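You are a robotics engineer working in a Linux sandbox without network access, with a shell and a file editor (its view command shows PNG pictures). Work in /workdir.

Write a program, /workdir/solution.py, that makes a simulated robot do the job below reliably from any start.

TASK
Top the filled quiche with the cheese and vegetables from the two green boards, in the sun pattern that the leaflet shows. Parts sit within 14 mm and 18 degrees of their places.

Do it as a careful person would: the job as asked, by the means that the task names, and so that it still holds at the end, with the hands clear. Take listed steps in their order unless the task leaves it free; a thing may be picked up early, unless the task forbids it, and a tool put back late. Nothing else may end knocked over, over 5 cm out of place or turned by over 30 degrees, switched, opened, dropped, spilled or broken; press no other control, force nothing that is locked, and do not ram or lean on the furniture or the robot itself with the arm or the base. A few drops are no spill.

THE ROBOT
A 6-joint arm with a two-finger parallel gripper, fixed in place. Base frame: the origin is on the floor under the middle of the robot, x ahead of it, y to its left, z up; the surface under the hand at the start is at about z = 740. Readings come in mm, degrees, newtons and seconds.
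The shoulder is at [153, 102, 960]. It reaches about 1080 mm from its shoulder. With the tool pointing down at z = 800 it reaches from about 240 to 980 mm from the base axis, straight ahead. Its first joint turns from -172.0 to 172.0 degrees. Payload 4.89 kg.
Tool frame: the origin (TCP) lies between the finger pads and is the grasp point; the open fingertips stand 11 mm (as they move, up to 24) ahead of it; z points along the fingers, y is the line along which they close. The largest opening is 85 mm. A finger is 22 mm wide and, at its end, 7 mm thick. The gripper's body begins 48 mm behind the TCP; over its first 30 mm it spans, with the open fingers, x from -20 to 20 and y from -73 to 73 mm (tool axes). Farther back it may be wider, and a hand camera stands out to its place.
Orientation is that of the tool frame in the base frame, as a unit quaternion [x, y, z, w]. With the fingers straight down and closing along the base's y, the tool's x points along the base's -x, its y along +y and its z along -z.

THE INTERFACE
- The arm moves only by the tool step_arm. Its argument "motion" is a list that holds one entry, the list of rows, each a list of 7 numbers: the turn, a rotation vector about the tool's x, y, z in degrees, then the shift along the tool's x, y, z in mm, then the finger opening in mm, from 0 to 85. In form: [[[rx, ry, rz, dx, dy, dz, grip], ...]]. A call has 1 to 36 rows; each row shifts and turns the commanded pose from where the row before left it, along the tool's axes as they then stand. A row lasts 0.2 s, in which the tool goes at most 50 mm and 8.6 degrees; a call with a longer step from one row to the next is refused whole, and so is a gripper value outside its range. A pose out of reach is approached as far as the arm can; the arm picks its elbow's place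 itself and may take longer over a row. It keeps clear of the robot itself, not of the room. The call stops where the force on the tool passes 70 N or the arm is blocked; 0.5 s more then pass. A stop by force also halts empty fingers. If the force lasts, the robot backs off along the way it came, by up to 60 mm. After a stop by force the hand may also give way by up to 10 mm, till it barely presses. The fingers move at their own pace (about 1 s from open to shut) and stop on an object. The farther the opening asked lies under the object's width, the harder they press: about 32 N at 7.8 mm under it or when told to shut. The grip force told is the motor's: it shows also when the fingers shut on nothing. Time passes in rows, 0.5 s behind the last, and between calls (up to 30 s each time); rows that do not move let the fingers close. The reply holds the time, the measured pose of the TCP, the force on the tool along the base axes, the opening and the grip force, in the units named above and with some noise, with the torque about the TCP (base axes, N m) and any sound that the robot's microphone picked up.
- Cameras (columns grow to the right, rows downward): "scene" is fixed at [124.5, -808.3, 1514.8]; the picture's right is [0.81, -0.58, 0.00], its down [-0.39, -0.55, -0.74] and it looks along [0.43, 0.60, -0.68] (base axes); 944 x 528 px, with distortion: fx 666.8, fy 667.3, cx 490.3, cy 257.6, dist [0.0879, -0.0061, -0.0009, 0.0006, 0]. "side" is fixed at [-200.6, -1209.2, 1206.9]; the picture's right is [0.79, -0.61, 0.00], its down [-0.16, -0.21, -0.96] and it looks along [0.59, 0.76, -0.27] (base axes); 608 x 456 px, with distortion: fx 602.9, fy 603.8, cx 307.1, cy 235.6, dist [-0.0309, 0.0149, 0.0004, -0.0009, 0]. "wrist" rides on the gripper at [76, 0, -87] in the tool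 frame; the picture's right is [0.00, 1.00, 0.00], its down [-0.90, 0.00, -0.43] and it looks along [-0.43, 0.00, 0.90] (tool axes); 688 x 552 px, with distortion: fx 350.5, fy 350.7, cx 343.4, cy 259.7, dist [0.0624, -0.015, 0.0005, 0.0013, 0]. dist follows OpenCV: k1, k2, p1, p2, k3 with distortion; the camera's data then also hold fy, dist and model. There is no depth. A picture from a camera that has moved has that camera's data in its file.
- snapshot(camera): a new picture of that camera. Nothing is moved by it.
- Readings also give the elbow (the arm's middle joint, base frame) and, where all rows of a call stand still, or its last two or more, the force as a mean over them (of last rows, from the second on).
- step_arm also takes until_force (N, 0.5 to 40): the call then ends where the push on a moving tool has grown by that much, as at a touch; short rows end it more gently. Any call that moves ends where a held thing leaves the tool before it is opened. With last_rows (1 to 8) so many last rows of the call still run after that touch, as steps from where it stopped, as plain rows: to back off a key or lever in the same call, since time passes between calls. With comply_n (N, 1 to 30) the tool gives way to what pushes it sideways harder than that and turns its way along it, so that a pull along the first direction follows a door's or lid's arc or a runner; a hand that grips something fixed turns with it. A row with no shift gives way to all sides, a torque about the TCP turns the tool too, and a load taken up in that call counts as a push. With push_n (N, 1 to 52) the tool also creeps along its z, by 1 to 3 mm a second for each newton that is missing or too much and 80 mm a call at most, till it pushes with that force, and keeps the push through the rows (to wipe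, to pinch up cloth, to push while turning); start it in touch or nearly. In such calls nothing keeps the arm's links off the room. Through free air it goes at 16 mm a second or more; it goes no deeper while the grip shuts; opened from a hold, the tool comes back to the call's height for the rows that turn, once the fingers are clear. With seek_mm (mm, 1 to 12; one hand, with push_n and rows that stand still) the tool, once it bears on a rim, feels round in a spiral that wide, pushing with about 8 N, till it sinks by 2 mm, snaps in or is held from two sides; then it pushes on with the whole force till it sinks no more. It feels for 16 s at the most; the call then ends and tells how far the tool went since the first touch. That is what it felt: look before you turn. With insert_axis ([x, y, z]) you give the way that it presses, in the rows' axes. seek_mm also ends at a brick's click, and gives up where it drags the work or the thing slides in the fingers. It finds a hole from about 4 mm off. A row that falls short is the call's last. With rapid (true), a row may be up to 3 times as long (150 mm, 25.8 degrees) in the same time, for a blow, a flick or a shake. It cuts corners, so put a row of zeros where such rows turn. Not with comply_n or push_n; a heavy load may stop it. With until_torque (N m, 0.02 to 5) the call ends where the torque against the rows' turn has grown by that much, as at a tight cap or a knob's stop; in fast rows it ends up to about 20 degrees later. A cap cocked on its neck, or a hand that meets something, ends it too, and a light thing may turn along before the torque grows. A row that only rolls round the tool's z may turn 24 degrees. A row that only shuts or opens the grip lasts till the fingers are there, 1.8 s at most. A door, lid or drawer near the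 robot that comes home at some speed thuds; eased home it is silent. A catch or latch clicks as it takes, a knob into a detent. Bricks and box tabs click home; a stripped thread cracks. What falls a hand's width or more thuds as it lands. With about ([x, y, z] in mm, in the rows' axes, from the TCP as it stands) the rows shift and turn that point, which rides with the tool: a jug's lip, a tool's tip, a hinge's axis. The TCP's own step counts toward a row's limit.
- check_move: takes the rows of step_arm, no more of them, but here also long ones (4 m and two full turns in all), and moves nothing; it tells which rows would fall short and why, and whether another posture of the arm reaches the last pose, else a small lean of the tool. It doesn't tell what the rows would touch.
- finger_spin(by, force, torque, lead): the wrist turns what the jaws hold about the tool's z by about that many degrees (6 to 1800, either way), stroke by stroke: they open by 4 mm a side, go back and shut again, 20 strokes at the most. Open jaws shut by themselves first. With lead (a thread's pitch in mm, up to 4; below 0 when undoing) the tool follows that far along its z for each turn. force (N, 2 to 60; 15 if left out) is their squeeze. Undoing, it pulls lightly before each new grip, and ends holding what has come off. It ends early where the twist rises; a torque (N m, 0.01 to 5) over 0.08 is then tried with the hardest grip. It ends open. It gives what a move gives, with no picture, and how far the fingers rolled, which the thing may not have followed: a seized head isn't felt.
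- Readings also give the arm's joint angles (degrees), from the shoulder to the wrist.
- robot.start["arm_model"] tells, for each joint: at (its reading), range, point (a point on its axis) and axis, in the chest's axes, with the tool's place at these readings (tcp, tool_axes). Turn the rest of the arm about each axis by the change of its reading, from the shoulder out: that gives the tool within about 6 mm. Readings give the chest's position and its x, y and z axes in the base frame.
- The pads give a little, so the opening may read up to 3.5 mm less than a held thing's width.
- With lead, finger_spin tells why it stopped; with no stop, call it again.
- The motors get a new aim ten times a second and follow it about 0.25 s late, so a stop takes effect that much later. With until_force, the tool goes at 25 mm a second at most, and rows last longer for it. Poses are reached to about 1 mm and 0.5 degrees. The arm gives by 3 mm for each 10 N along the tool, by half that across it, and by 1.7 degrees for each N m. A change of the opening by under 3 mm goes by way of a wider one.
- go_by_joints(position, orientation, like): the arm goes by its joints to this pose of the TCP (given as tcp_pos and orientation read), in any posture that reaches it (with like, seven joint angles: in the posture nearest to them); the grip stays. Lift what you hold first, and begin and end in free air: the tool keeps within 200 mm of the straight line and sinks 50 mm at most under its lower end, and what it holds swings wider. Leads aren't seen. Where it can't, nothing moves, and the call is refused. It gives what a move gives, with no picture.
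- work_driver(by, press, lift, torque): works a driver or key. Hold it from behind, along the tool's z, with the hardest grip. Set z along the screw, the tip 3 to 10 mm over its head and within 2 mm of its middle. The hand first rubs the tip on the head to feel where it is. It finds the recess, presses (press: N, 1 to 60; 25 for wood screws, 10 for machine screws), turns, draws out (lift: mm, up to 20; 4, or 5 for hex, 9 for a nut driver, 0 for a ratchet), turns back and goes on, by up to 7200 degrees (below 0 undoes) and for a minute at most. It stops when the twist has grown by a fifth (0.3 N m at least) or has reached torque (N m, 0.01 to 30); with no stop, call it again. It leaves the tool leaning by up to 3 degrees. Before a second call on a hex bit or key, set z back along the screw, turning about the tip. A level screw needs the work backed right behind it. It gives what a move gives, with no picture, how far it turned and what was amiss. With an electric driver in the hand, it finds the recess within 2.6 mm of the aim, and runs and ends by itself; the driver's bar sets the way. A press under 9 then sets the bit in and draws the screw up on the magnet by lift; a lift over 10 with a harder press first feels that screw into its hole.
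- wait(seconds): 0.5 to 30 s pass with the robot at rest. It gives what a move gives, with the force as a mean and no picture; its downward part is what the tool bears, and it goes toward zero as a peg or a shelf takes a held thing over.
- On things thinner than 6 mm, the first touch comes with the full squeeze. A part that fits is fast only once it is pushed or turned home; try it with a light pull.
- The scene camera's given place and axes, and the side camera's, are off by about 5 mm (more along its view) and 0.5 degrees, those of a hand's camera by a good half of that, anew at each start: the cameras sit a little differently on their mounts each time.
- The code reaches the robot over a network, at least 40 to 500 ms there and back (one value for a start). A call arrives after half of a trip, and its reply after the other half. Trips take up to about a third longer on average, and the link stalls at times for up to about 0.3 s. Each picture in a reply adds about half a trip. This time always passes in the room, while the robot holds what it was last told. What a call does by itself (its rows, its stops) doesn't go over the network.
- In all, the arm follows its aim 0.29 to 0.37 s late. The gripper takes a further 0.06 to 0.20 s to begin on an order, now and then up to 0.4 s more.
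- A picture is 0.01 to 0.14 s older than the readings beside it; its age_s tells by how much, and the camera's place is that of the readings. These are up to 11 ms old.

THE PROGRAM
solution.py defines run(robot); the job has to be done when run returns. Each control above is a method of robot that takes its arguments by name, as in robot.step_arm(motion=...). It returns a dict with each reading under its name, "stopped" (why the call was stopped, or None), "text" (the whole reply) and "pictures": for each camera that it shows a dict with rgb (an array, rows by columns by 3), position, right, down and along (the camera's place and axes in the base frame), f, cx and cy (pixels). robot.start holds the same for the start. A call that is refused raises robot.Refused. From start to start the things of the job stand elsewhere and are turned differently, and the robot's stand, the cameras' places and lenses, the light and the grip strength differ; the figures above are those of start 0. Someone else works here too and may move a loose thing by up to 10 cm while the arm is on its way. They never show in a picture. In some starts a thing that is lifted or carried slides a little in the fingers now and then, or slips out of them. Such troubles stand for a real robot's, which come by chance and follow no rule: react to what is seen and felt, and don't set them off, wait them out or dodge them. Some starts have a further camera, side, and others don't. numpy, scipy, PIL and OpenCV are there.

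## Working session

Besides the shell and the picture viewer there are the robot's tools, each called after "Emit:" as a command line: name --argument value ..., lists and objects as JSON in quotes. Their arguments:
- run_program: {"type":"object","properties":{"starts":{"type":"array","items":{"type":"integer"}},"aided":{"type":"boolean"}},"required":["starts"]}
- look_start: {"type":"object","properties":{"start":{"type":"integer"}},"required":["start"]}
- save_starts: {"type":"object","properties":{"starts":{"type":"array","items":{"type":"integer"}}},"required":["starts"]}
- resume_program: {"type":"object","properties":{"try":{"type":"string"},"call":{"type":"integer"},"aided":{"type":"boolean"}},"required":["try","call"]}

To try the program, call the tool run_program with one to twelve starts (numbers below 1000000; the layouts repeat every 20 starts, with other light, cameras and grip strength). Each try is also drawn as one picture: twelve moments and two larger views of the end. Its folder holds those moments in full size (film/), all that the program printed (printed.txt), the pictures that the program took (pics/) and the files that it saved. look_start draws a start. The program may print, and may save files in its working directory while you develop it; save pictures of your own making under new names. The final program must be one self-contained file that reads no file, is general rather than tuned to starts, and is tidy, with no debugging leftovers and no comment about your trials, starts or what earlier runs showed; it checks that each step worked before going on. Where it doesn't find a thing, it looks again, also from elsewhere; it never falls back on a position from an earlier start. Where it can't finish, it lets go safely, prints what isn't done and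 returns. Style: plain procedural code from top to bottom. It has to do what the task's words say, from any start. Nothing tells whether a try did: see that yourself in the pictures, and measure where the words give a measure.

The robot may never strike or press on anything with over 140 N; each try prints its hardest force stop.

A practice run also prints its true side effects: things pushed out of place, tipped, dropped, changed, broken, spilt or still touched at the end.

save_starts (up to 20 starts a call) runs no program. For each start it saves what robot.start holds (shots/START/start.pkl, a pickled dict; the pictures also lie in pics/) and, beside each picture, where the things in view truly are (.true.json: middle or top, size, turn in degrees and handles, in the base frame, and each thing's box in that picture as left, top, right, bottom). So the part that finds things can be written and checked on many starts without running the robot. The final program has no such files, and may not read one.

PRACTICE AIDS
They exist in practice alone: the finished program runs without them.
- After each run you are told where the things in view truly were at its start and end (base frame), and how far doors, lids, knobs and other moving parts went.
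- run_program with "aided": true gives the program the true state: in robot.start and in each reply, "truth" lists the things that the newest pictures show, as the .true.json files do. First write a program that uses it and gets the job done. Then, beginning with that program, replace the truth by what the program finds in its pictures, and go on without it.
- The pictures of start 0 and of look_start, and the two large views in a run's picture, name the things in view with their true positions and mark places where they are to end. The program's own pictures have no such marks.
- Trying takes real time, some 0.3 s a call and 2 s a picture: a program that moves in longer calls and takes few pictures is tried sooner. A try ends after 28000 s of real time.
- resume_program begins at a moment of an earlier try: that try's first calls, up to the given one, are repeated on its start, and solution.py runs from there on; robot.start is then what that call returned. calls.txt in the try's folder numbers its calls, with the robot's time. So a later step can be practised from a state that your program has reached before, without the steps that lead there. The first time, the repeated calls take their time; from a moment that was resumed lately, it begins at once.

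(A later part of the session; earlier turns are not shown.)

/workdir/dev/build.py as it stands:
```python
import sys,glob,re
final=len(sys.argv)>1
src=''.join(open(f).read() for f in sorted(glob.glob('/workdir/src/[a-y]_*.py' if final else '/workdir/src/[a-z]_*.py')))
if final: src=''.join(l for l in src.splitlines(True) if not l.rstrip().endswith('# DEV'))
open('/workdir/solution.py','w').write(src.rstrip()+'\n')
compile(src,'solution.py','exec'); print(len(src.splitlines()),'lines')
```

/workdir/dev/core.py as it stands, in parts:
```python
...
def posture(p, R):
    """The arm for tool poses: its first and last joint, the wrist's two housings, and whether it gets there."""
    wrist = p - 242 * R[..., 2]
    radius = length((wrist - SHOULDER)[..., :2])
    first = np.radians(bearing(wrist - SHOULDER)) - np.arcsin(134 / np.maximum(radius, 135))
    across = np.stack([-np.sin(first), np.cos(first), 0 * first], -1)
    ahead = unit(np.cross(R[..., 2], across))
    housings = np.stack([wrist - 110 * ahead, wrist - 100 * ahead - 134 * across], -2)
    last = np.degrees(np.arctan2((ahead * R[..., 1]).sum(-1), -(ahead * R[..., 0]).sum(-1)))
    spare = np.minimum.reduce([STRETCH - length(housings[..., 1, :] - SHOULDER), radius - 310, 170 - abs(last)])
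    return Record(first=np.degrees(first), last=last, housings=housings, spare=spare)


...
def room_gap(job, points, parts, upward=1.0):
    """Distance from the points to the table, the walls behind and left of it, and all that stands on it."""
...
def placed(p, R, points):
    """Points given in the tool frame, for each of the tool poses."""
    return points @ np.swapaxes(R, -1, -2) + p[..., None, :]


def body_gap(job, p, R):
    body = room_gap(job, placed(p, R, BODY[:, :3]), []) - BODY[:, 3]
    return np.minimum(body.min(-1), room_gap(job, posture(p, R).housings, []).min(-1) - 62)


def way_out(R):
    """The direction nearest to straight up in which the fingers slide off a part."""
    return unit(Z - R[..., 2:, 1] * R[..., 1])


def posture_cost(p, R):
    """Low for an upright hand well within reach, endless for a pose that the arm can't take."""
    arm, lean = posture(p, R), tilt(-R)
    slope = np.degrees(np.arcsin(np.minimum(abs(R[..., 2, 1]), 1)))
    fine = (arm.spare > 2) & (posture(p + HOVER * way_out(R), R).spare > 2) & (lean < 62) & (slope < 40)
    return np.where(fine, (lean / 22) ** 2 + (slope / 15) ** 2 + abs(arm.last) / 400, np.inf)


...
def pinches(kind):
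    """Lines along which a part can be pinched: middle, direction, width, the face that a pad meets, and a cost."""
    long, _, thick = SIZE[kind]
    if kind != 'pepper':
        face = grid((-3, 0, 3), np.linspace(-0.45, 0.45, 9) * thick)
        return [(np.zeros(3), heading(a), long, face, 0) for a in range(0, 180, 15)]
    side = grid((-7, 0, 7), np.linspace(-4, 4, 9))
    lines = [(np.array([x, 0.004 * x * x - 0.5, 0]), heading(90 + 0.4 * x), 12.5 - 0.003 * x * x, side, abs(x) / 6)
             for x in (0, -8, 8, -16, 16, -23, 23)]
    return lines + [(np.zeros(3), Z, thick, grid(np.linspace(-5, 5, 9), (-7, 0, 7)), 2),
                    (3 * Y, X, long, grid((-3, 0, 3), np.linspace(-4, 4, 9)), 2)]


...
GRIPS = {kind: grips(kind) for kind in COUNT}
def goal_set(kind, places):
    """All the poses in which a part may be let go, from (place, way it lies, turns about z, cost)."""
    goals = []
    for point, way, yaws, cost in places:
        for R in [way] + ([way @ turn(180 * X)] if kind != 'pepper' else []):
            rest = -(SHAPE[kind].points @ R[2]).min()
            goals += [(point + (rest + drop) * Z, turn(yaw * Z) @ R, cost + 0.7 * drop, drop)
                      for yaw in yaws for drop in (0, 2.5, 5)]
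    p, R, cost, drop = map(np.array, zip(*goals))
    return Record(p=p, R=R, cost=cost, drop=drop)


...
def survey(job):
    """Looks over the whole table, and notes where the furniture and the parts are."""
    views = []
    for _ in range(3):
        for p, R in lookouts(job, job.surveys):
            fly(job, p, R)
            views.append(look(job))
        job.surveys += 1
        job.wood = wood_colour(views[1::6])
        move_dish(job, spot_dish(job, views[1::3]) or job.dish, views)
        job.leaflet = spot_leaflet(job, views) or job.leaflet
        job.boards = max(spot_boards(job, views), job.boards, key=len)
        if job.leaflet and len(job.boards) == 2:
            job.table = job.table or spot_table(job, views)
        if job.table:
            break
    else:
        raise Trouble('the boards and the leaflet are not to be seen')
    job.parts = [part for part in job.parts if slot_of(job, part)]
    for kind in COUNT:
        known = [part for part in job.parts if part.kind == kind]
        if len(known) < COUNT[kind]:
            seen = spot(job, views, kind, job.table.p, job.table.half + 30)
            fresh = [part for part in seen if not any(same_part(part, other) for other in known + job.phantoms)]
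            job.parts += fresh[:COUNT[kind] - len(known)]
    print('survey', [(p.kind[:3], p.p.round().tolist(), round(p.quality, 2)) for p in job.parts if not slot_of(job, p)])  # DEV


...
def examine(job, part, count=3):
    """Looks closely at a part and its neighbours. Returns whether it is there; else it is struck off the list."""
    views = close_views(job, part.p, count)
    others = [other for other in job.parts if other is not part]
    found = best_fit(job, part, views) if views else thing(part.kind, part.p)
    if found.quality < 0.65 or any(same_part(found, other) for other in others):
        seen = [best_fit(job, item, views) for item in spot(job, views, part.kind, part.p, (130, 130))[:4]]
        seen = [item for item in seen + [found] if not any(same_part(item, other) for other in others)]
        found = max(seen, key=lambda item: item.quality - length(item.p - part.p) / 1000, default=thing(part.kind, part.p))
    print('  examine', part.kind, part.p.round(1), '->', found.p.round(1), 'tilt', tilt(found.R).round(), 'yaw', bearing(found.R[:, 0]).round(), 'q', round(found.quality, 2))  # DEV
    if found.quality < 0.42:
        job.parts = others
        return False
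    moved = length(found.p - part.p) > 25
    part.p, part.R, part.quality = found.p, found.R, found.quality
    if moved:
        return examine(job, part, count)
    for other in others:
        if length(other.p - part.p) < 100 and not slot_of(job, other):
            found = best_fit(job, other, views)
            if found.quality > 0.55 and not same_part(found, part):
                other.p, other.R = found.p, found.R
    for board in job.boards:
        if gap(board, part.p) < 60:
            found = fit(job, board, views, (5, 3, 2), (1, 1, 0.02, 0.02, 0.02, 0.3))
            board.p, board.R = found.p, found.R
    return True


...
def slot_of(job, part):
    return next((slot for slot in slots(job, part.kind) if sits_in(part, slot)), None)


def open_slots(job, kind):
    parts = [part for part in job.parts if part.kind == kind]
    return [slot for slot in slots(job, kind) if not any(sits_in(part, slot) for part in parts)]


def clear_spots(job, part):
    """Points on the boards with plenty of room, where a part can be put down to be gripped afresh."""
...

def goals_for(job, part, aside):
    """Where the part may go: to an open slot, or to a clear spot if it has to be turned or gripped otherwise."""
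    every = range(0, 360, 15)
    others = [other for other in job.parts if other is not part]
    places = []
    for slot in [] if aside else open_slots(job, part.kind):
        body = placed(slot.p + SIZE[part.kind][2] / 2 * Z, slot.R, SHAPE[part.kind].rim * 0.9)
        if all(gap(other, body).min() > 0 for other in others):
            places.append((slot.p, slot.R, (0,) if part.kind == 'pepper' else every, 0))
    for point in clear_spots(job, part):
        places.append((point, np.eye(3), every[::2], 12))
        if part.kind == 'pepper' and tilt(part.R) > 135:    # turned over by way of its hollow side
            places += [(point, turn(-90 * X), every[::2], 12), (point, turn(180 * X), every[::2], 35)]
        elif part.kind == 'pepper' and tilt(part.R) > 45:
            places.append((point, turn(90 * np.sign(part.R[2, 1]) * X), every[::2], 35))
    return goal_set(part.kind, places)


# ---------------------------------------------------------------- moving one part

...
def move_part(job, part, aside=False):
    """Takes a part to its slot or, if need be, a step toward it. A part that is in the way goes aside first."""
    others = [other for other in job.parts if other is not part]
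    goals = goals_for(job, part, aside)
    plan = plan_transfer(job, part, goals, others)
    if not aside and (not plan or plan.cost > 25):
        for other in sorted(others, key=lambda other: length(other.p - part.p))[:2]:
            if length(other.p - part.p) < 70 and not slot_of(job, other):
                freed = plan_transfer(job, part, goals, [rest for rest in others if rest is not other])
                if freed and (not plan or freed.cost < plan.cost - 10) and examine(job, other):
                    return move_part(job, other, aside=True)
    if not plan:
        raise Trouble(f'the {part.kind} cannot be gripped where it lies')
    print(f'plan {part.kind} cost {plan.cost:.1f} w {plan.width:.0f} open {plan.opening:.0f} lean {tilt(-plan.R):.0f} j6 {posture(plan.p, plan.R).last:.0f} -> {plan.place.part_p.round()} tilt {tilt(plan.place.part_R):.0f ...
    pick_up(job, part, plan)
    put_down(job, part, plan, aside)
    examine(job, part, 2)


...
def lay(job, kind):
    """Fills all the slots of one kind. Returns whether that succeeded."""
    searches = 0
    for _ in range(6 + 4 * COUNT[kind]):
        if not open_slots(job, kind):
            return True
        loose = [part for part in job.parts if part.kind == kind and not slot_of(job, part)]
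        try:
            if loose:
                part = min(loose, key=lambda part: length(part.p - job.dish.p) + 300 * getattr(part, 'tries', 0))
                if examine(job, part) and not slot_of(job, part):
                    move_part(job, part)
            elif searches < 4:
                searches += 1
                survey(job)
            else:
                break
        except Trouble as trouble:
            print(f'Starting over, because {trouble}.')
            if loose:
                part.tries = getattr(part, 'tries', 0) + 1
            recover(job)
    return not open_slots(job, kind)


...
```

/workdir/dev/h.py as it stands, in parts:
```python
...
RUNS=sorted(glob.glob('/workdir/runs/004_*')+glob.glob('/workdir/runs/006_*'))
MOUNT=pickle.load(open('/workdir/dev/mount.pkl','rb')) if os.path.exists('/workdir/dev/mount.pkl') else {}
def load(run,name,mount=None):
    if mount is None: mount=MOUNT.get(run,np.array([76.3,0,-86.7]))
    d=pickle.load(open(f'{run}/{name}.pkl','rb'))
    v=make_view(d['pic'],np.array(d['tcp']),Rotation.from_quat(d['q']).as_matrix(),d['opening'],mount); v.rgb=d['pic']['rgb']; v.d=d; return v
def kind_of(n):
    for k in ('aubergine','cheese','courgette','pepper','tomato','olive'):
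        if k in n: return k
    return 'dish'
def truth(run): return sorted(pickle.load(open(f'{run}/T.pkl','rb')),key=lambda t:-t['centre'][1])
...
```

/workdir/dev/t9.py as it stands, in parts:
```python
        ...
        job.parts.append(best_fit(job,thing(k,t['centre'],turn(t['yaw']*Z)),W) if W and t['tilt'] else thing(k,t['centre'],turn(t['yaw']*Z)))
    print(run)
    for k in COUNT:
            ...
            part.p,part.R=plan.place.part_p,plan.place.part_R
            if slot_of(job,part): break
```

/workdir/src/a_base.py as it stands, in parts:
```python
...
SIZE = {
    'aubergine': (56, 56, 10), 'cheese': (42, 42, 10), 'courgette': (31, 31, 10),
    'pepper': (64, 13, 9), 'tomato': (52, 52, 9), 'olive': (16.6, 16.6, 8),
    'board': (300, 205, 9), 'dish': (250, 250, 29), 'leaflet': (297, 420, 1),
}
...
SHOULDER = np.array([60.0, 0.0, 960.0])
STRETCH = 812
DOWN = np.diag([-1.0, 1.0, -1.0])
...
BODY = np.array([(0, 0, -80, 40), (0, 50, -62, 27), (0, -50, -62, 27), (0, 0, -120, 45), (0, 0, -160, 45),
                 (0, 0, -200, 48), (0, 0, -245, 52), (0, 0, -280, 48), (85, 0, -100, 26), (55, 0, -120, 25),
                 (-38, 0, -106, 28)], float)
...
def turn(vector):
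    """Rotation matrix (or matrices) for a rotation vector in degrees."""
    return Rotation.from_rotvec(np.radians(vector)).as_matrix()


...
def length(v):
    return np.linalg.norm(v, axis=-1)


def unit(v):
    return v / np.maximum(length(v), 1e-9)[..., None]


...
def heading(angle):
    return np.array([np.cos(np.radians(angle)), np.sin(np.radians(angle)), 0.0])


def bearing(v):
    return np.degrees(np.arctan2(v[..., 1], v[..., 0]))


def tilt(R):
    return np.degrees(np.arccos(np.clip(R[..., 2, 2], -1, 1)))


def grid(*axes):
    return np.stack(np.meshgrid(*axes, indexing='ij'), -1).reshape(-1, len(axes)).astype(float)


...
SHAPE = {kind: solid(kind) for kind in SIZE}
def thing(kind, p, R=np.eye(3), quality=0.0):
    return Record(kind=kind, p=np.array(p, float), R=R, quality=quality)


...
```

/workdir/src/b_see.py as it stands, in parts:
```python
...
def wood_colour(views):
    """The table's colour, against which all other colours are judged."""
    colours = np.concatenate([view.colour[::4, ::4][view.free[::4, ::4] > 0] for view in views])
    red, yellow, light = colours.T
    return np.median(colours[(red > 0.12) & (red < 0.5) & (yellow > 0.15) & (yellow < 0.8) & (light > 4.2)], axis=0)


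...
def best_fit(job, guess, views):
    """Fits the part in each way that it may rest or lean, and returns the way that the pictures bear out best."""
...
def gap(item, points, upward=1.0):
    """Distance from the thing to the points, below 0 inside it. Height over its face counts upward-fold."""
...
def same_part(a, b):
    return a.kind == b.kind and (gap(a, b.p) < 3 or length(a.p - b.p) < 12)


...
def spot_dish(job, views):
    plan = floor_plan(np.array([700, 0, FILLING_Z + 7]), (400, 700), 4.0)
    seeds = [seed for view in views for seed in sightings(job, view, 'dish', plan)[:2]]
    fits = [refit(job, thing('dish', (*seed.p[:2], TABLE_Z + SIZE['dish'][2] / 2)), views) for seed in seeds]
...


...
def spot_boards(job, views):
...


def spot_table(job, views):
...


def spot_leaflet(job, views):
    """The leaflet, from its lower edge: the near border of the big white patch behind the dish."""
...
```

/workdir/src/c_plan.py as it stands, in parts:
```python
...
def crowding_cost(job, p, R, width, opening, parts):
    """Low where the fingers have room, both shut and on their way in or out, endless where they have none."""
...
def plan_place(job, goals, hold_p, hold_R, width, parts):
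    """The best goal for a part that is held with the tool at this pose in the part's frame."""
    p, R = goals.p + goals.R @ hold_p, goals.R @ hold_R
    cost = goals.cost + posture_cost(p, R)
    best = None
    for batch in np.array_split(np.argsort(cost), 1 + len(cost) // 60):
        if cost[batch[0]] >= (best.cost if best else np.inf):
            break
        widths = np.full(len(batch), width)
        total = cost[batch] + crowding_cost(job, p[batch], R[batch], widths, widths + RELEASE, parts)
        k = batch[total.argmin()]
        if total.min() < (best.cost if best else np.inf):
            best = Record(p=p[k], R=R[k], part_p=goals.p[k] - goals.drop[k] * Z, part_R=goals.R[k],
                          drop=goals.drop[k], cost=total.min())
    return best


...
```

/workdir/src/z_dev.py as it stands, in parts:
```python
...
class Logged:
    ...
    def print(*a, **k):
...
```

```bash
cd /workdir; cut -c1-330 runs/009_start20/log.txt | head -90
```

```text
    [1 step t=1.8 tcp=[559.2, -48.8, 1049.6] F=[1.0, -0.1, -1.0] op=85.3 ff=0.1 rows=5 g=85.0 uf=None  ]
    [2 snap]
      TRUTH []
    [3 step t=4.4 tcp=[608.8, -111.3, 834.4] F=[0.3, 0.4, -0.4] op=85.3 ff=0.0 rows=8 g=85.0 uf=None  ]
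    [4 snap]
      TRUTH [('filled quiche', [637.0, -112.0, 754.0], -86.0, 0)]
    [5 step t=8.6 tcp=[502.2, 272.2, 1048.4] F=[-0.1, -0.3, -0.1] op=85.3 ff=0.1 rows=16 g=85.0 uf=None  ]
    [6 snap]
      TRUTH []
    [7 step t=11.8 tcp=[502.9, -108.6, 1049.7] F=[-1.3, -0.1, -0.8] op=85.3 ff=0.0 rows=11 g=85.0 uf=None  ]
    [8 snap]
      TRUTH []
    [9 step t=14.9 tcp=[501.6, -489.9, 1052.4] F=[0.0, 0.8, 0.1] op=85.3 ff=0.2 rows=11 g=85.0 uf=None  ]
    [10 snap]
      TRUTH []
    [11 step t=17.3 tcp=[694.0, -489.1, 1047.6] F=[-0.4, -0.6, 0.3] op=85.3 ff=0.1 rows=6 g=85.0 uf=None  ]
    [12 snap]
      TRUTH []
    [13 step t=20.4 tcp=[691.2, -104.8, 1050.3] F=[0.2, -0.8, 0.4] op=85.3 ff=0.0 rows=11 g=85.0 uf=None  ]
    [14 snap]
      TRUTH []
    [15 step t=23.5 tcp=[695.1, 271.2, 1051.5] F=[-0.3, -0.6, -0.5] op=85.3 ff=0.2 rows=11 g=85.0 uf=None  ]
    [16 snap]
      TRUTH []
survey [('aub', [626.0, 124.0, 754.0], 0.97), ('che', [772.0, -349.0, 747.0], 0.61), ('cou', [678.0, -469.0, 754.0], 0.96), ('pep', [771.0, -530.0, 747.0], 0.99), ('pep', [444.0, -464.0, 749.0], 0.97), ('pep', [635.0, -307.0, 753.0], 0.92), ('pep', [618.0, -576.0, 746.0], 0.92), ('pep', [441.0, -353.0, 750.0], 0.89), ('tom', [46
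    [17 step t=32.6 tcp=[632.9, 205.2, 844.8] F=[0.4, 0.1, 1.0] op=85.3 ff=0.1 rows=6 g=85.0 uf=None  ]
    [18 snap]
      TRUTH [('aubergine slice', [626.0, 123.0, 754.0], -61.0, 0), ('thick tomato slice', [604.0, 216.0, 753.0], 10.0, 0)]
    [19 step t=34.2 tcp=[695.6, 140.5, 833.8] F=[0.3, -0.4, -0.3] op=85.3 ff=0.0 rows=3 g=85.0 uf=None  ]
    [20 snap]
      TRUTH [('aubergine slice', [626.0, 123.0, 754.0], -61.0, 0)]
    [21 step t=35.7 tcp=[613.6, 120.3, 823.3] F=[-0.4, 0.4, 1.0] op=85.3 ff=0.1 rows=3 g=85.0 uf=None  ]
    [22 snap]
      TRUTH [('aubergine slice', [626.0, 123.0, 754.0], -61.0, 0), ('thick tomato slice', [604.0, 216.0, 753.0], 10.0, 0)]
  examine aubergine [625.9 124.3 754.1] -> [626.  123.1 752.8] tilt 0.0 yaw 0.0 q 0.89
plan aubergine cost 2.9 w 56 open 74 lean 0 j6 -1 -> [ 638. -111.  767.] tilt 0 lean 0 cost 0.0 drop 0.0
    [23 step t=37.9 tcp=[627.0, 124.1, 801.8] F=[0.5, 0.0, 0.2] op=74.6 ff=0.1 rows=2 g=74.0 uf=None  ]
    [24 snap]
      TRUTH [('aubergine slice', [626.0, 123.0, 754.0], -61.0, 0), ('thick tomato slice', [604.0, 216.0, 753.0], 10.0, 0)]
  hover [ 0.1 -0.3 -0. ] 0.89
    [25 step t=39.1 tcp=[626.0, 122.5, 800.5] F=[0.2, -1.2, 0.4] op=74.6 ff=0.1 rows=1 g=74.0 uf=None  ]
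    [26 step t=40.8 tcp=[625.2, 123.2, 777.4] F=[-0.9, -0.9, 0.8] op=74.6 ff=0.0 rows=5 g=74.0 uf=4  ]
    [27 step t=42.6 tcp=[625.1, 123.3, 770.5] F=[0.7, 0.0, 0.8] op=74.6 ff=0.0 rows=5 g=74.0 uf=2  ]
    [28 step t=44.8 tcp=[625.1, 123.2, 770.7] F=[-0.4, -0.4, 0.2] op=55.9 ff=23.2 rows=2 g=50.0 uf=None  ]
  left -0.0 grip 50.0 55.9
    [29 step t=46.4 tcp=[625.3, 123.4, 801.3] F=[0.4, 0.5, -0.1] op=55.9 ff=23.0 rows=4 g=50.0 uf=None  ]
    [30 step t=48.4 tcp=[637.8, -111.2, 812.4] F=[0.1, 0.0, -1.0] op=55.9 ff=23.2 rows=6 g=50.0 uf=None  ]
    [31 snap]
      TRUTH [('filled quiche', [637.0, -112.0, 754.0], -86.0, 0), ('aubergine slice', [638.0, -112.0, 796.0], -91.0, 0)]
  in hand [-1.7 -0.6 -0. ] [ 0.  2. -0.] 0.15 55.9 dish [ 637.5 -111.8  754.5] 0.98
    [32 step t=49.6 tcp=[638.2, -112.6, 812.3] F=[-1.1, -0.6, -0.1] op=55.9 ff=22.8 rows=1 g=50.0 uf=None  ]
    [33 step t=51.3 tcp=[637.6, -112.1, 794.0] F=[-0.1, 0.4, 0.5] op=55.9 ff=23.4 rows=5 g=50.0 uf=4  ]
    [34 step t=53.8 tcp=[637.0, -111.8, 784.8] F=[-0.7, 0.4, 0.2] op=55.9 ff=22.6 rows=9 g=50.0 uf=2 stopped in row 9: the force on the tool changed by as much as was asked; the commanded pose now lies on the row's line, as far along as the tool got ]
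  down [ 637.5 -111.8  767. ] left 0.0 55.9
    [35 step t=55.4 tcp=[637.0, -111.8, 784.9] F=[0.4, 0.0, 0.7] op=62.4 ff=0.1 rows=2 g=62.0 uf=None  ]
    [36 step t=57.2 tcp=[637.8, -112.3, 825.4] F=[0.7, -0.3, 0.2] op=62.4 ff=0.0 rows=5 g=62.0 uf=None  ]
    [37 step t=58.7 tcp=[624.7, -109.5, 835.2] F=[-0.6, 0.1, 0.3] op=85.2 ff=0.1 rows=3 g=85.0 uf=None  ]
    [38 snap]
      TRUTH [('filled quiche', [637.0, -112.0, 754.0], -86.0, 0), ('aubergine slice', [637.0, -112.0, 768.0], -91.0, 0)]
    [39 step t=60.2 tcp=[705.4, -125.0, 847.0] F=[0.0, -0.1, 0.6] op=85.2 ff=0.1 rows=3 g=85.0 uf=None  ]
    [40 snap]
      TRUTH [('filled quiche', [637.0, -112.0, 754.0], -86.0, 0), ('aubergine slice', [637.0, -112.0, 768.0], -91.0, 0)]
  examine aubergine [ 637.5 -111.8  767. ] -> [ 637.8 -112.1  766.5] tilt 0.0 yaw -30.0 q 0.85
    [41 step t=62.6 tcp=[761.8, -343.4, 816.1] F=[1.3, 0.1, -0.7] op=85.2 ff=0.1 rows=6 g=85.0 uf=None  ]
    [42 snap]
      TRUTH [('goat cheese slice', [771.0, -348.0, 750.0], -102.0, 15), ('black olive ring', [802.0, -408.0, 744.0], 95.0, 0), ('black olive ring', [714.0, -409.0, 753.0], -128.0, 0)]
    [43 step t=64.7 tcp=[860.9, -359.8, 830.7] F=[-0.4, -0.3, -0.5] op=85.2 ff=0.0 rows=6 g=85.0 uf=None  ]
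    [44 snap]
      TRUTH [('goat cheese slice', [771.0, -348.0, 750.0], -102.0, 15), ('black olive ring', [802.0, -408.0, 744.0], 95.0, 0)]
    [45 step t=67.2 tcp=[833.3, -381.6, 828.1] F=[-0.6, -0.7, 0.8] op=85.2 ff=0.1 rows=8 g=85.0 uf=None  ]
    [46 snap]
      TRUTH [('goat cheese slice', [771.0, -348.0, 750.0], -102.0, 15), ('black olive ring', [802.0, -408.0, 744.0], 95.0, 0)]
  examine cheese [ 771.7 -349.3  747.3] -> [ 770.6 -347.5  750.5] tilt 15.0 yaw 2.0 q 0.73
plan cheese cost 1.6 w 42 open 60 lean 15 j6 -19 -> [ 638. -112.  777.] tilt 0 lean 0 cost 0.1 drop 0.0
    [47 step t=70.9 tcp=[777.0, -344.9, 798.7] F=[0.4, 0.9, -0.1] op=60.6 ff=0.0 rows=3 g=60.0 uf=None  ]
    [48 snap]
      TRUTH [('goat cheese slice', [771.0, -348.0, 750.0], -102.0, 15), ('black olive ring', [802.0, -408.0, 744.0], 95.0, 0), ('black olive ring', [714.0, -409.0, 753.0], -128.0, 0)]
  hover [-0.3 -0.1 -0. ] 0.81
    [49 step t=72.1 tcp=[775.7, -345.2, 798.0] F=[-0.5, -0.1, -0.5] op=60.6 ff=0.0 rows=1 g=60.0 uf=None  ]
    [50 step t=73.8 tcp=[774.8, -347.6, 774.5] F=[0.4, -0.5, 0.7] op=60.6 ff=0.1 rows=5 g=60.0 uf=4  ]
    [51 step t=75.6 tcp=[775.3, -346.6, 767.7] F=[0.6, 0.2, -0.3] op=60.6 ff=0.0 rows=5 g=60.0 uf=2  ]
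    [52 step t=78.1 tcp=[775.3, -346.6, 767.8] F=[-0.2, 0.4, 0.3] op=42.1 ff=23.5 rows=2 g=36.0 uf=None  ]
  left -0.1 grip 36.0 42.1
    [53 step t=79.5 tcp=[775.9, -342.8, 798.0] F=[0.1, 1.1, -0.5] op=42.1 ff=23.4 rows=3 g=36.0 uf=None  ]
    [54 step t=82.0 tcp=[636.5, -110.9, 826.2] F=[-0.4, -0.5, -0.3] op=42.1 ff=23.0 rows=9 g=36.0 uf=None  ]
    [55 snap]
      TRUTH [('filled quiche', [637.0, -112.0, 754.0], -86.0, 0), ('aubergine slice', [637.0, -112.0, 768.0], -91.0, 0), ('goat cheese slice', [637.0, -111.0, 808.0], -118.0, 3)]
  in hand [-0.1  0.2  0. ] [-0.  2.  0.] 0.36 42.1 dish [ 637.3 -111.3  754.5] 0.98
    [56 step t=83.2 tcp=[637.4, -111.6, 825.8] F=[0.0, 0.3, -0.3] op=42.1 ff=23.7 rows=1 g=36.0 uf=None  ]
    [57 step t=85.0 tcp=[637.5, -113.1, 801.5] F=[0.5, -0.4, -0.6] op=42.1 ff=23.1 rows=5 g=36.0 uf=4  ]
```

View /workdir/runs/009_start20/film.png

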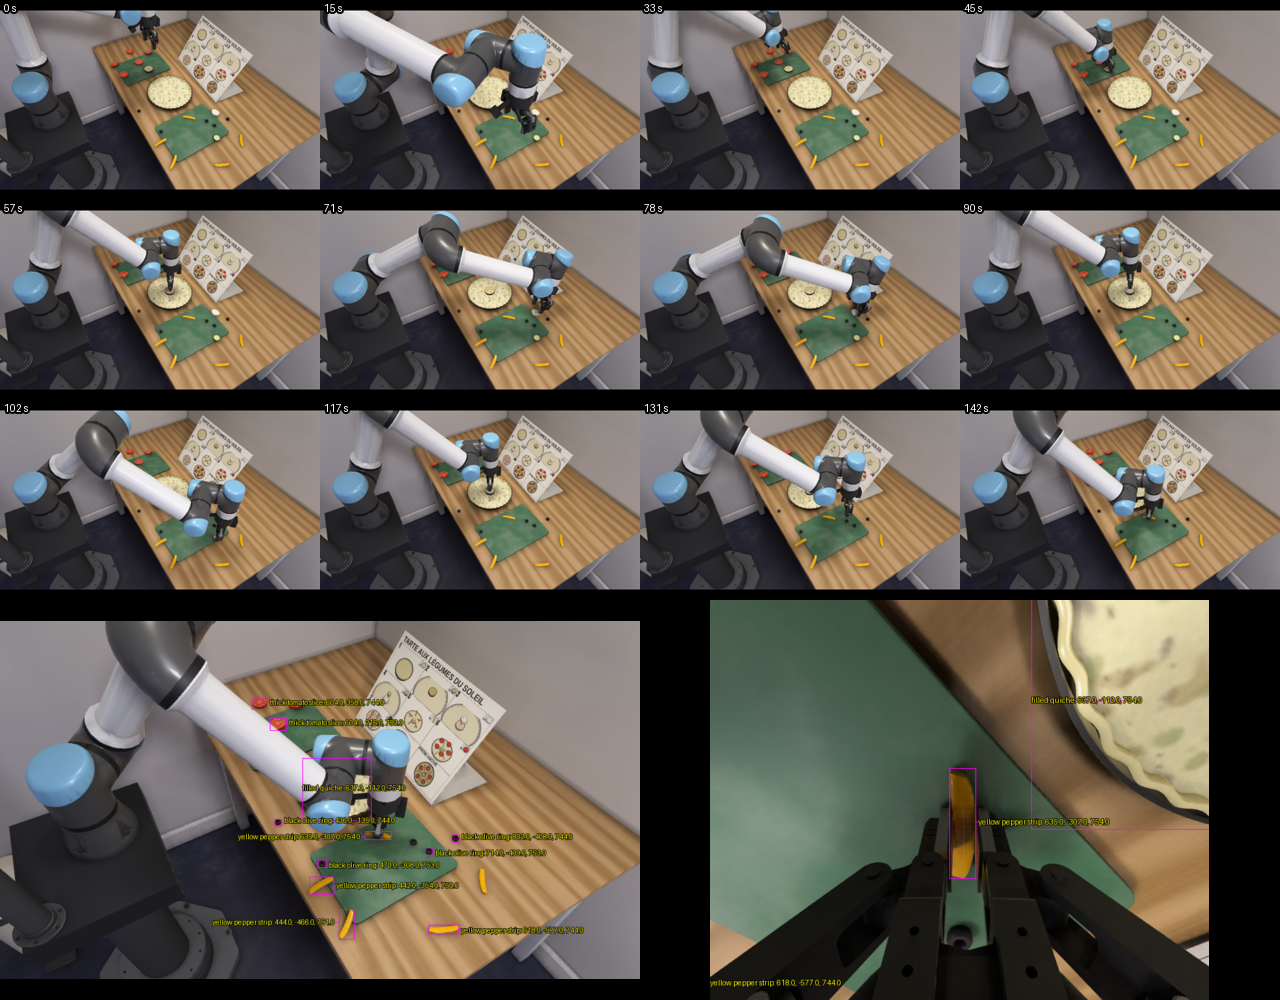

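```bash
cd /workdir; grep -v '^    \[' runs/009_start20/log.txt | grep -v TRUTH | tail -22 | cut -c1-250; tail -32 runs/009_start20/log.txt | head -14| cut -c1-250; ls runs/009_start20 runs/009_start20/pics | head -30; cat runs/009_start20/pics/*010*json | head -c 1500
```

```text
  left 0.1 grip 6.5 12.5
Traceback (most recent call last):
  File "solution.py", line 1139, in run
    real_run(L)
    ~~~~~~~~^^^
  File "solution.py", line 1090, in run
    if not all(lay(job, kind) for kind in COUNT):
           ~~~^^^^^^^^^^^^^^^^^^^^^^^^^^^^^^^^^^
  File "solution.py", line 1090, in <genexpr>
    if not all(lay(job, kind) for kind in COUNT):
               ~~~^^^^^^^^^^^
  File "solution.py", line 1052, in lay
    move_part(job, part)
    ~~~~~~~~~^^^^^^^^^^^
  File "solution.py", line 1020, in move_part
    pick_up(job, part, plan)
    ~~~~~~~^^^^^^^^^^^^^^^^^
  File "solution.py", line 957, in pick_up
    job.parts.remove(part)
    ~~~~~~~~~~~~~~~~^^^^^^
ValueError: The truth value of an array with more than one element is ambiguous. Use a.any() or a.all()

  examine pepper [ 634.8 -306.7  753.4] -> [ 635.  -306.5  753.1] tilt 0.0 yaw 136.0 q 0.9
plan pepper cost 2.3 w 12 open 30 lean 0 j6 4 -> [ 567. -111.  766.] tilt 0 lean 0 cost 0.1 drop 0.0
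    [95 step t=134.8 tcp=[635.7, -306.8, 805.2] F=[0.6, -0.3, 0.0] op=31.2 ff=0.0 rows=3 g=30.5 uf=None  ]
    [96 snap]
      TRUTH [('yellow pepper strip', [635.0, -307.0, 753.0], 137.0, 0)]
  hover [ 0.3 -0.9  0. ] 0.87
    [97 step t=135.9 tcp=[635.0, -306.2, 804.0] F=[-0.1, -0.2, -0.5] op=31.2 ff=0.0 rows=1 g=30.5 uf=None  ]
    [98 step t=137.7 tcp=[635.7, -307.8, 781.3] F=[-0.6, 0.3, 0.0] op=31.2 ff=0.1 rows=5 g=30.5 uf=4  ]
    [99 step t=139.4 tcp=[635.5, -306.5, 774.0] F=[-0.5, -0.1, -0.2] op=31.2 ff=0.1 rows=5 g=30.5 uf=2  ]
    [100 step t=141.9 tcp=[635.4, -306.5, 774.0] F=[-0.3, 0.6, 0.2] op=12.5 ff=24.7 rows=2 g=6.5 uf=None  ]
  left 0.1 grip 6.5 12.5
Traceback (most recent call last):
  File "solution.py", line 1139, in run
    real_run(L)
runs/009_start20:
calls.txt
film
film.png
log.txt
pics
printed.txt
solution.py

runs/009_start20/pics:
000_scene.json
000_scene.png
000_side.json
000_side.png
000_wrist.json
000_wrist.png
002_wrist.json
002_wrist.png
004_wrist.json
004_wrist.png
007_wrist.json
007_wrist.png
009_wrist.json
009_wrist.png
012_wrist.json
012_wrist.png
014_wrist.json
014_wrist.png
017_wrist.json
017_wrist.pngcat: 'runs/009_start20/pics/*010*json': No such file or directory
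```

```bash
cd /workdir; cat > dev/t10.py <<'EOF'
from h import *
def scene(run):
    f=f'{run}/job.pkl'
    if os.path.exists(f): return pickle.load(open(f,'rb'))
    V=[load(run,f'sv{i}') for i in range(6)]
    job=Record(wood=wood_colour(V[1:2]),mount=MOUNT[run],p=np.array([600,0,1000.]),R=DOWN,opening=85,grip=85)
    job.dish=spot_dish(job,V[1:2]); job.boards=spot_boards(job,V); job.table=spot_table(job,V); job.leaflet=spot_leaflet(job,V)
    job.parts=[]
    for i,t in enumerate(truth(run)):
        k=kind_of(t['name'])
        if k=='dish': continue
        W=[load(run,f'p{i:02d}_{j}') for j in range(3) if os.path.exists(f'{run}/p{i:02d}_{j}.pkl')]
        job.parts.append(best_fit(job,thing(k,t['centre'],turn(t['yaw']*Z)),W) if W and t['tilt'] else thing(k,t['centre'],turn(t['yaw']*Z)))
    pickle.dump(job,open(f,'wb')); return job
if __name__=='__main__':
    for run in RUNS:
        job=scene(run)
        for p in job.parts:
            if tilt(p.R)>40: print(run,p.kind,p.p.round(),p.R[2].round(2))
    job=scene('/workdir/runs/006_start27')
    part=[p for p in job.parts if p.p[0]>1000 and p.kind=='pepper'][0]; print(part, job.table, job.leaflet.p)
    o=GRIPS['pepper']; p,R=part.p+o.p@part.R.T, part.R@o.R
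    arm=posture(p,R); lean=tilt(-R)
    for w in np.unique(o.width.round()):
        m=(o.width.round()==w)&(lean<62); k=np.flatnonzero(m)[arm.spare[m].argmax()] if m.any() else None
        if k is not None: print(w,lean[k].round(),arm.spare[k].round(),arm.last[k].round(),posture(p[k]+30*way_out(R[k]),R[k]).spare.round(), body_gap(job,p[k:k+1],R[k:k+1]))
    ok=np.isfinite(posture_cost(p,R)); print(ok.sum(), np.unique(lean[ok].round()), np.unique(body_gap(job,p[ok],R[ok]).round()))
EOF
python dev/t10.py
```

```text
/workdir/runs/004_start1 pepper [ 492. -442.  747.] [ 0. -1.  0.]
/workdir/runs/004_start18 olive [ 834. -210.  748.] [ 0.51 -0.47  0.72]
/workdir/runs/004_start18 olive [ 595. -342.  749.] [-0.  1.  0.]
/workdir/runs/004_start18 pepper [ 771. -464.  744.] [-0. -0. -1.]
/workdir/runs/004_start9 pepper [ 637. -406.  744.] [-0.  0. -1.]
/workdir/runs/006_start31 olive [ 615. -310.  750.] [-0.15 -0.67  0.72]
/workdir/runs/006_start31 olive [ 507. -525.  750.] [-0.23  0.61  0.76]
namespace(kind='pepper', p=array([1023., -428.,  744.]), R=array([[-0.57357644,  0.81915204,  0.        ],
       [-0.81915204, -0.57357644,  0.        ],
       [ 0.        ,  0.        ,  1.        ]]), quality=0.0) namespace(p=array([896.9666748 , -68.55731201, 740.        ]), R=array([[1., 0., 0.],
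       [0., 1., 0.],
       [0., 0., 1.]]), half=array([400., 600.])) [1000.50035954  -81.54536698  863.83532689]
11.0 60.0 -82.0 92.0 -80.0 [1.06283143]
12.0 60.0 -92.0 87.0 -90.0 [11.45513627]
64.0 60.0 19.0 2.0 26.0 [-43.55036255]
81 [40. 50. 60.] [-47. -46. -45. -44. -43. -42. -41. -40. -39. -38. -37. -36. -35. -34.
 -33. -32. -31. -30. -22. -21. -20. -19. -18. -17. -16. -15. -14. -13.
 -12. -11. -10.  -9.  -8.  -7.  -6.  -5.   3.   5.   6.   7.   8.   9.
  10.  11.]
```

```bash
cd /workdir; cat > dev/t11.py <<'EOF'
from t10 import *
d=pickle.load(open('/workdir/shots/0/start.pkl','rb')); 
for j in d['arm_model']['joints'] if 'joints' in d['arm_model'] else d['arm_model'].items(): print(j)
job=scene('/workdir/runs/006_start27')
part=[p for p in job.parts if p.p[0]>1000 and p.kind=='pepper'][0]
o=GRIPS['pepper']; p,R=part.p+o.p@part.R.T, part.R@o.R
arm=posture(p,R); lean=tilt(-R)
for L in (30,40,50,60):
  for flip in (0,1):
    m=(o.width>60)&(abs(lean-L)<1)&(R[:,0,2]>0)&((abs(arm.last)>90)==flip)
    k=np.flatnonzero(m); st=STRETCH-length(arm.housings[k,1]-SHOULDER)
    print(L,flip,'stretch',st.min().round(),st.max().round(),'j6',arm.last[k[0]].round(),'body',body_gap(job,p[k],R[k]).min().round(),body_gap(job,p[k],R[k]).max().round(), (room_gap(job, placed(p[k[0]], R[k[0]], BODY[:, :3]), []) - BODY[:, 3]).round())
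print([b.p for b in job.boards])
EOF
cd dev; python t11.py
```

```text
('at', [-42.2, 7.24, 0.0, 105.63, 112.87, 90.0, -42.2])
('range', [[-170.0, 170.0], [-95.0, 112.0], [0.0, 0.0], [2.0, 164.0], [-66.0, 273.0], [-170.0, 170.0], [-175.0, 175.0]])
('point', [[60.0, 0.0, 0.0], [152.7, 102.2, 0.0], [152.7, 102.2, 0.0], [104.4, -30.8, 421.6], [371.9, -273.4, 269.3], [457.3, -179.3, 269.3], [531.3, -246.5, 169.2]])
('axis', [[0.0, 0.0, 1.0], [0.6717, 0.7408, 0.0], [0.0, 0.0, 0.0], [0.6717, 0.7408, 0.0], [-0.6717, -0.7408, 0.0], [-0.7408, 0.6717, 0.0], [0.0, 0.0, -1.0]])
('slides', [False, False, False, False, False, False, False])
('tcp', [531.3, -246.5, 27.2])
('tool_axes', [[-1.0, 0.0, 0.0], [0.0, 1.0, 0.0], [0.0, 0.0, -1.0]])
30 0 stretch -32.0 -16.0 j6 4.0 body 26.0 36.0 [ 45.  42.  42.  46.  34.  63.  95. 127.  29.  37.  88.]
30 1 stretch -32.0 -16.0 j6 -176.0 body 34.0 44.0 [ 53.  50.  50.  55.  42.  58.  90. 122. 127. 105.  56.]
40 0 stretch -9.0 7.0 j6 3.0 body 3.0 19.0 [ 34.  33.  33.  34.  39.  70. 104. 137.   9.  33.  75.]
40 1 stretch -9.0 7.0 j6 -177.0 body 28.0 38.0 [ 44.  43.  43.  42.  37.  68. 101. 135. 110.  89.  46.]
50 0 stretch 5.0 19.0 j6 3.0 body -22.0 -5.0 [ 21.  22.  22.  24.  40.  71. 105. 132. -17.  19.  63.]
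50 1 stretch 5.0 19.0 j6 -177.0 body 5.0 22.0 [ 33.  35.  35.  31.  40.  71. 106. 139.  94.  73.  33.]
60 0 stretch 8.0 19.0 j6 2.0 body -47.0 -30.0 [  6.  10.  10.  16.  36.  50.  68.  89. -44.  -7.  53.]
60 1 stretch 8.0 19.0 j6 -178.0 body -43.0 -25.0 [ 20.  24.  24.  21.  39.  64.  81. 103.  78.  59.  12.]
[array([ 706.21750317, -371.03694711,  744.49777382]), array([689.89573825, 174.07873866, 744.49663412])]
```

```bash
cd /workdir; python - <<'EOF'
import re
def sub(f,a,b):
    s=open(f).read(); assert s.count(a)==1,(f,a,s.count(a)); open(f,'w').write(s.replace(a,b))
A,B,C,D,E=[f'src/{n}.py' for n in ('a_base','b_see','c_plan','d_move','e_job')]
sub(A,"return Record(kind=kind, p=np.array(p, float), R=R, quality=quality)\n","""return Record(kind=kind, p=np.array(p, float), R=R, quality=quality, tries=0)


def without(items, item):
    return [other for other in items if other is not item]
""")
sub(C,"170 - abs(last)","174 - abs(last)")
sub(C,"""    return lines + [(np.zeros(3), Z, thick, grid(np.linspace(-5, 5, 9), (-7, 0, 7)), 2),
                    (3 * Y, X, long, grid((-3, 0, 3), np.linspace(-4, 4, 9)), 2)]
""","""    end = grid((-3, 0, 3), np.linspace(-4, 4, 9))
    lines += [(3 * Y, heading(a), long, end, 2 + abs(a) / 5) for a in (0, 8, -8)]
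    return lines + [(np.zeros(3), Z, thick, grid(np.linspace(-5, 5, 9), (-7, 0, 7)), 2)]
""")
sub(C,'''    """All the poses in which a part may be let go, from (place, way it lies, turns about z, cost)."""
    goals = []
    for point, way, yaws, cost in places:''','''    """All the poses in which a part may be let go, from (place, way it lies, turns about z, heights, cost)."""
    goals = []
    for point, way, yaws, drops, cost in places:''')
sub(C,"""cost + 0.7 * drop, drop)
                      for yaw in yaws for drop in (0, 2.5, 5)]""","""cost + drop, drop)
                      for yaw in yaws for drop in drops]""")
s=open(E).read()
a=s.index("def goals_for"); b=s.index("# ---------------------------------------------------------------- moving one part")
s=s[:a]+'''def goals_for(job, part, aside):
    """Where the part may go: to an open slot, or to a clear spot if it has to be turned or gripped otherwise."""
    places = []
    for slot in [] if aside else open_slots(job, part.kind):
        body = placed(slot.p + SIZE[part.kind][2] / 2 * Z, slot.R, SHAPE[part.kind].rim * 0.9)
        if all(gap(other, body).min() > 0 for other in without(job.parts, part)):
            places.append((slot.p, slot.R, (0,) if part.kind == 'pepper' else range(0, 360, 15), (0, 2), 0))
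    ways = [(np.eye(3), 12)]
    if tilt(part.R) > 135:    # an upturned strip is turned over in two goes, by way of its round side
        ways += [(turn(90 * X), 14), (turn(80 * X), 13), (turn(180 * X), 50)]
    elif tilt(part.R) > 55:    # a part on its edge is laid so far over that it settles flat
        axis = unit(np.cross(part.R[2], Z))
        ways += [(turn(15 * axis), 13), (turn(30 * axis), 14), (turn(90 * axis), 50)]
    places += [(point, way, range(0, 360, 30), (0, 2, 4, 7), cost) for point in clear_spots(job, part) for way, cost in ways]
    return goal_set(part.kind, places)


'''+s[b:]
s=s.replace("[other for other in job.parts if other is not part]","without(job.parts, part)").replace("job.parts.remove(part)","job.parts = without(job.parts, part)")
s=s.replace("[rest for rest in others if rest is not other]","without(others, other)")
s=s.replace("getattr(part, 'tries', 0) + 1","part.tries + 1").replace("part.tries = part.tries + 1","part.tries += 1").replace("getattr(part, 'tries', 0)","part.tries")
s=s.replace("""            fresh = [part for part in seen if not any(same_part(part, other) for other in known + job.phantoms)]
""","""            fresh = [part for part in seen if not any(same_part(part, other) for other in known)]
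            fresh.sort(key=lambda part: sum(same_part(part, other) for other in job.phantoms))
""")
s=s.replace("""        job.parts = others
        return False""","""        job.parts = others
        job.phantoms.append(part)
        return False""")
open(E,'w').write(s)
s=open('dev/t9.py').read()
a=s.index("    V=[load"); b=s.index("    print(run)")
s=s[:a].replace('from h import','from t10 import')+"    job=scene(run)\n"+s[b:]
s=s.replace("            if slot_of(job,part): break","            if tilt(part.R)<40: part.R=turn(bearing(part.R[:,0])*Z); part.p[2]=min(part.p[2],753.5) if length((part.p-job.dish.p)[:2])>125 else part.p[2]\n            if slot_of(job,part): break")
open('dev/t9.py','w').write(s)
EOF
cd dev; python t9.py t1 t9 18 27 28 31
```

```text
/workdir/runs/004_start1
  pepper [ 492. -442.  747.] tilt 90 cost 28.3 w 64 open 82 lean 50 -> [-119. -332.    2.] tilt 30 lean 10 cost 14.2 drop 0 ..... 0.0 0.9
  tomato [582. 277. 751.] tilt 12 cost 3.1 w 52 open 70 lean 12 -> [-62. -45.  12.] tilt 0 lean 0 cost 2.2 drop 2 ..... 0.1 3.1
/workdir/runs/004_start18
  pepper [ 771. -464.  744.] tilt 180 cost 52.8 w 12 open 30 lean 0 -> [ -60. -291.   -1.] tilt 180 lean 0 cost 50.0 drop 0 ..... 0.1 0.2
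  pepper [ 716. -342.  754.] tilt 180 cost 33.1 w 64 open 82 lean 60 -> [ -60. -251.    1.] tilt 90 lean 30 cost 18.1 drop 2 ..... 0.0 1.9
  pepper [ 716. -302.  756.] tilt 90 cost 23.0 w 64 open 82 lean 30 -> [ -80. -211.    1.] tilt 30 lean 30 cost 17.9 drop 2 ..... 0.0 1.7
  tomato [952. 441. 744.] tilt 0 cost 6.7 w 52 open 70 lean 20 -> [76.  0. 12.] tilt 0 lean 20 cost 0.8 drop 0 ..... 0.1 0.3
  olive [ 595. -342.  749.] tilt 90 cost 22.6 w 17 open 35 lean 50 -> [-120. -291.    1.] tilt 30 lean 10 cost 16.2 drop 2 ..... 0.0 4.6
/workdir/runs/004_start9
  pepper [ 948. -339.  744.] tilt 0 cost 14.7 w 64 open 82 lean 10 -> [-22. -67.  12.] tilt 0 lean 10 cost 8.4 drop 0 ..... 0.1 0.7
  pepper [ 637. -406.  744.] tilt 180 cost 34.9 w 64 open 82 lean 50 -> [ -59. -332.    1.] tilt 90 lean 40 cost 21.4 drop 4 ..... 0.0 2.1
  pepper [ 666. -332.  756.] tilt 90 cost 23.0 w 64 open 82 lean 30 -> [ -19. -332.    1.] tilt 30 lean 30 cost 17.9 drop 2 ..... 0.1 1.7
  tomato [610. 398. 749.] tilt 9 cost 2.8 w 52 open 70 lean 9 -> [-62.  45.  12.] tilt 0 lean 0 cost 2.1 drop 2 ..... 0.1 3.4
  tomato [973. 360. 744.] tilt 0 cost 6.8 w 52 open 70 lean 20 -> [76.  0. 12.] tilt 0 lean 20 cost 0.8 drop 0 ..... 0.1 0.3
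/workdir/runs/006_start27
  pepper [1023. -428.  744.] tilt 0 cost 32.5 w 64 open 82 lean 50 -> [ -97. -337.   -1.] tilt 0 lean 50 cost 17.2 drop 0 ..... 0.1 0.1
  pepper [ 843. -570.  744.] tilt 0 cost 7.7 w 12 open 30 lean 20 -> [-22. -67.  12.] tilt 0 lean 20 cost 1.1 drop 0 ..... 0.1 0.2
/workdir/runs/006_start28
  pepper [ 996. -381.  744.] tilt 0 cost 20.7 w 64 open 82 lean 30 -> [-22.  67.  12.] tilt 0 lean 30 cost 10.0 drop 0 ..... 0.1 0.4
  pepper [ 901. -588.  744.] tilt 0 cost 13.8 w 12 open 30 lean 30 -> [-22. -67.  12.] tilt 0 lean 30 cost 2.4 drop 0 ..... 0.1 0.1
  tomato [525. 210. 749.] tilt 11 cost 2.7 w 52 open 70 lean 11 -> [-62.  45.  12.] tilt 0 lean 0 cost 2.0 drop 2 ..... 0.1 3.0
/workdir/runs/006_start31
  olive [ 507. -525.  750.] tilt 40 cost 6.5 w 17 open 35 lean 30 -> [ 24. -73.  20.] tilt 0 lean 10 cost 2.2 drop 2 ..... 0.0 2.7
```

```bash
cd /workdir; python - <<'EOF'
def sub(f,a,b):
    s=open(f).read(); assert s.count(a)==1,(f,a,s.count(a)); open(f,'w').write(s.replace(a,b))
sub('src/c_plan.py',"total = cost[batch] + crowding_cost(","total = cost[batch] + 2 * crowding_cost(")
EOF
cat > dev/ed.py <<'EOF'
A,B,C,D,E,ZD=[f'/workdir/src/{n}.py' for n in ('a_base','b_see','c_plan','d_move','e_job','z_dev')]
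def sub(f,a,b):
    s=open(f).read(); assert s.count(a)==1,(f,a,s.count(a)); open(f,'w').write(s.replace(a,b))
def between(f,a,b,new):
    s=open(f).read(); i=s.index(a); j=s.index(b,i) if b else len(s); open(f,'w').write(s[:i]+new+s[j:])
EOF
python dev/build.py
```

```text
1148 lines
```

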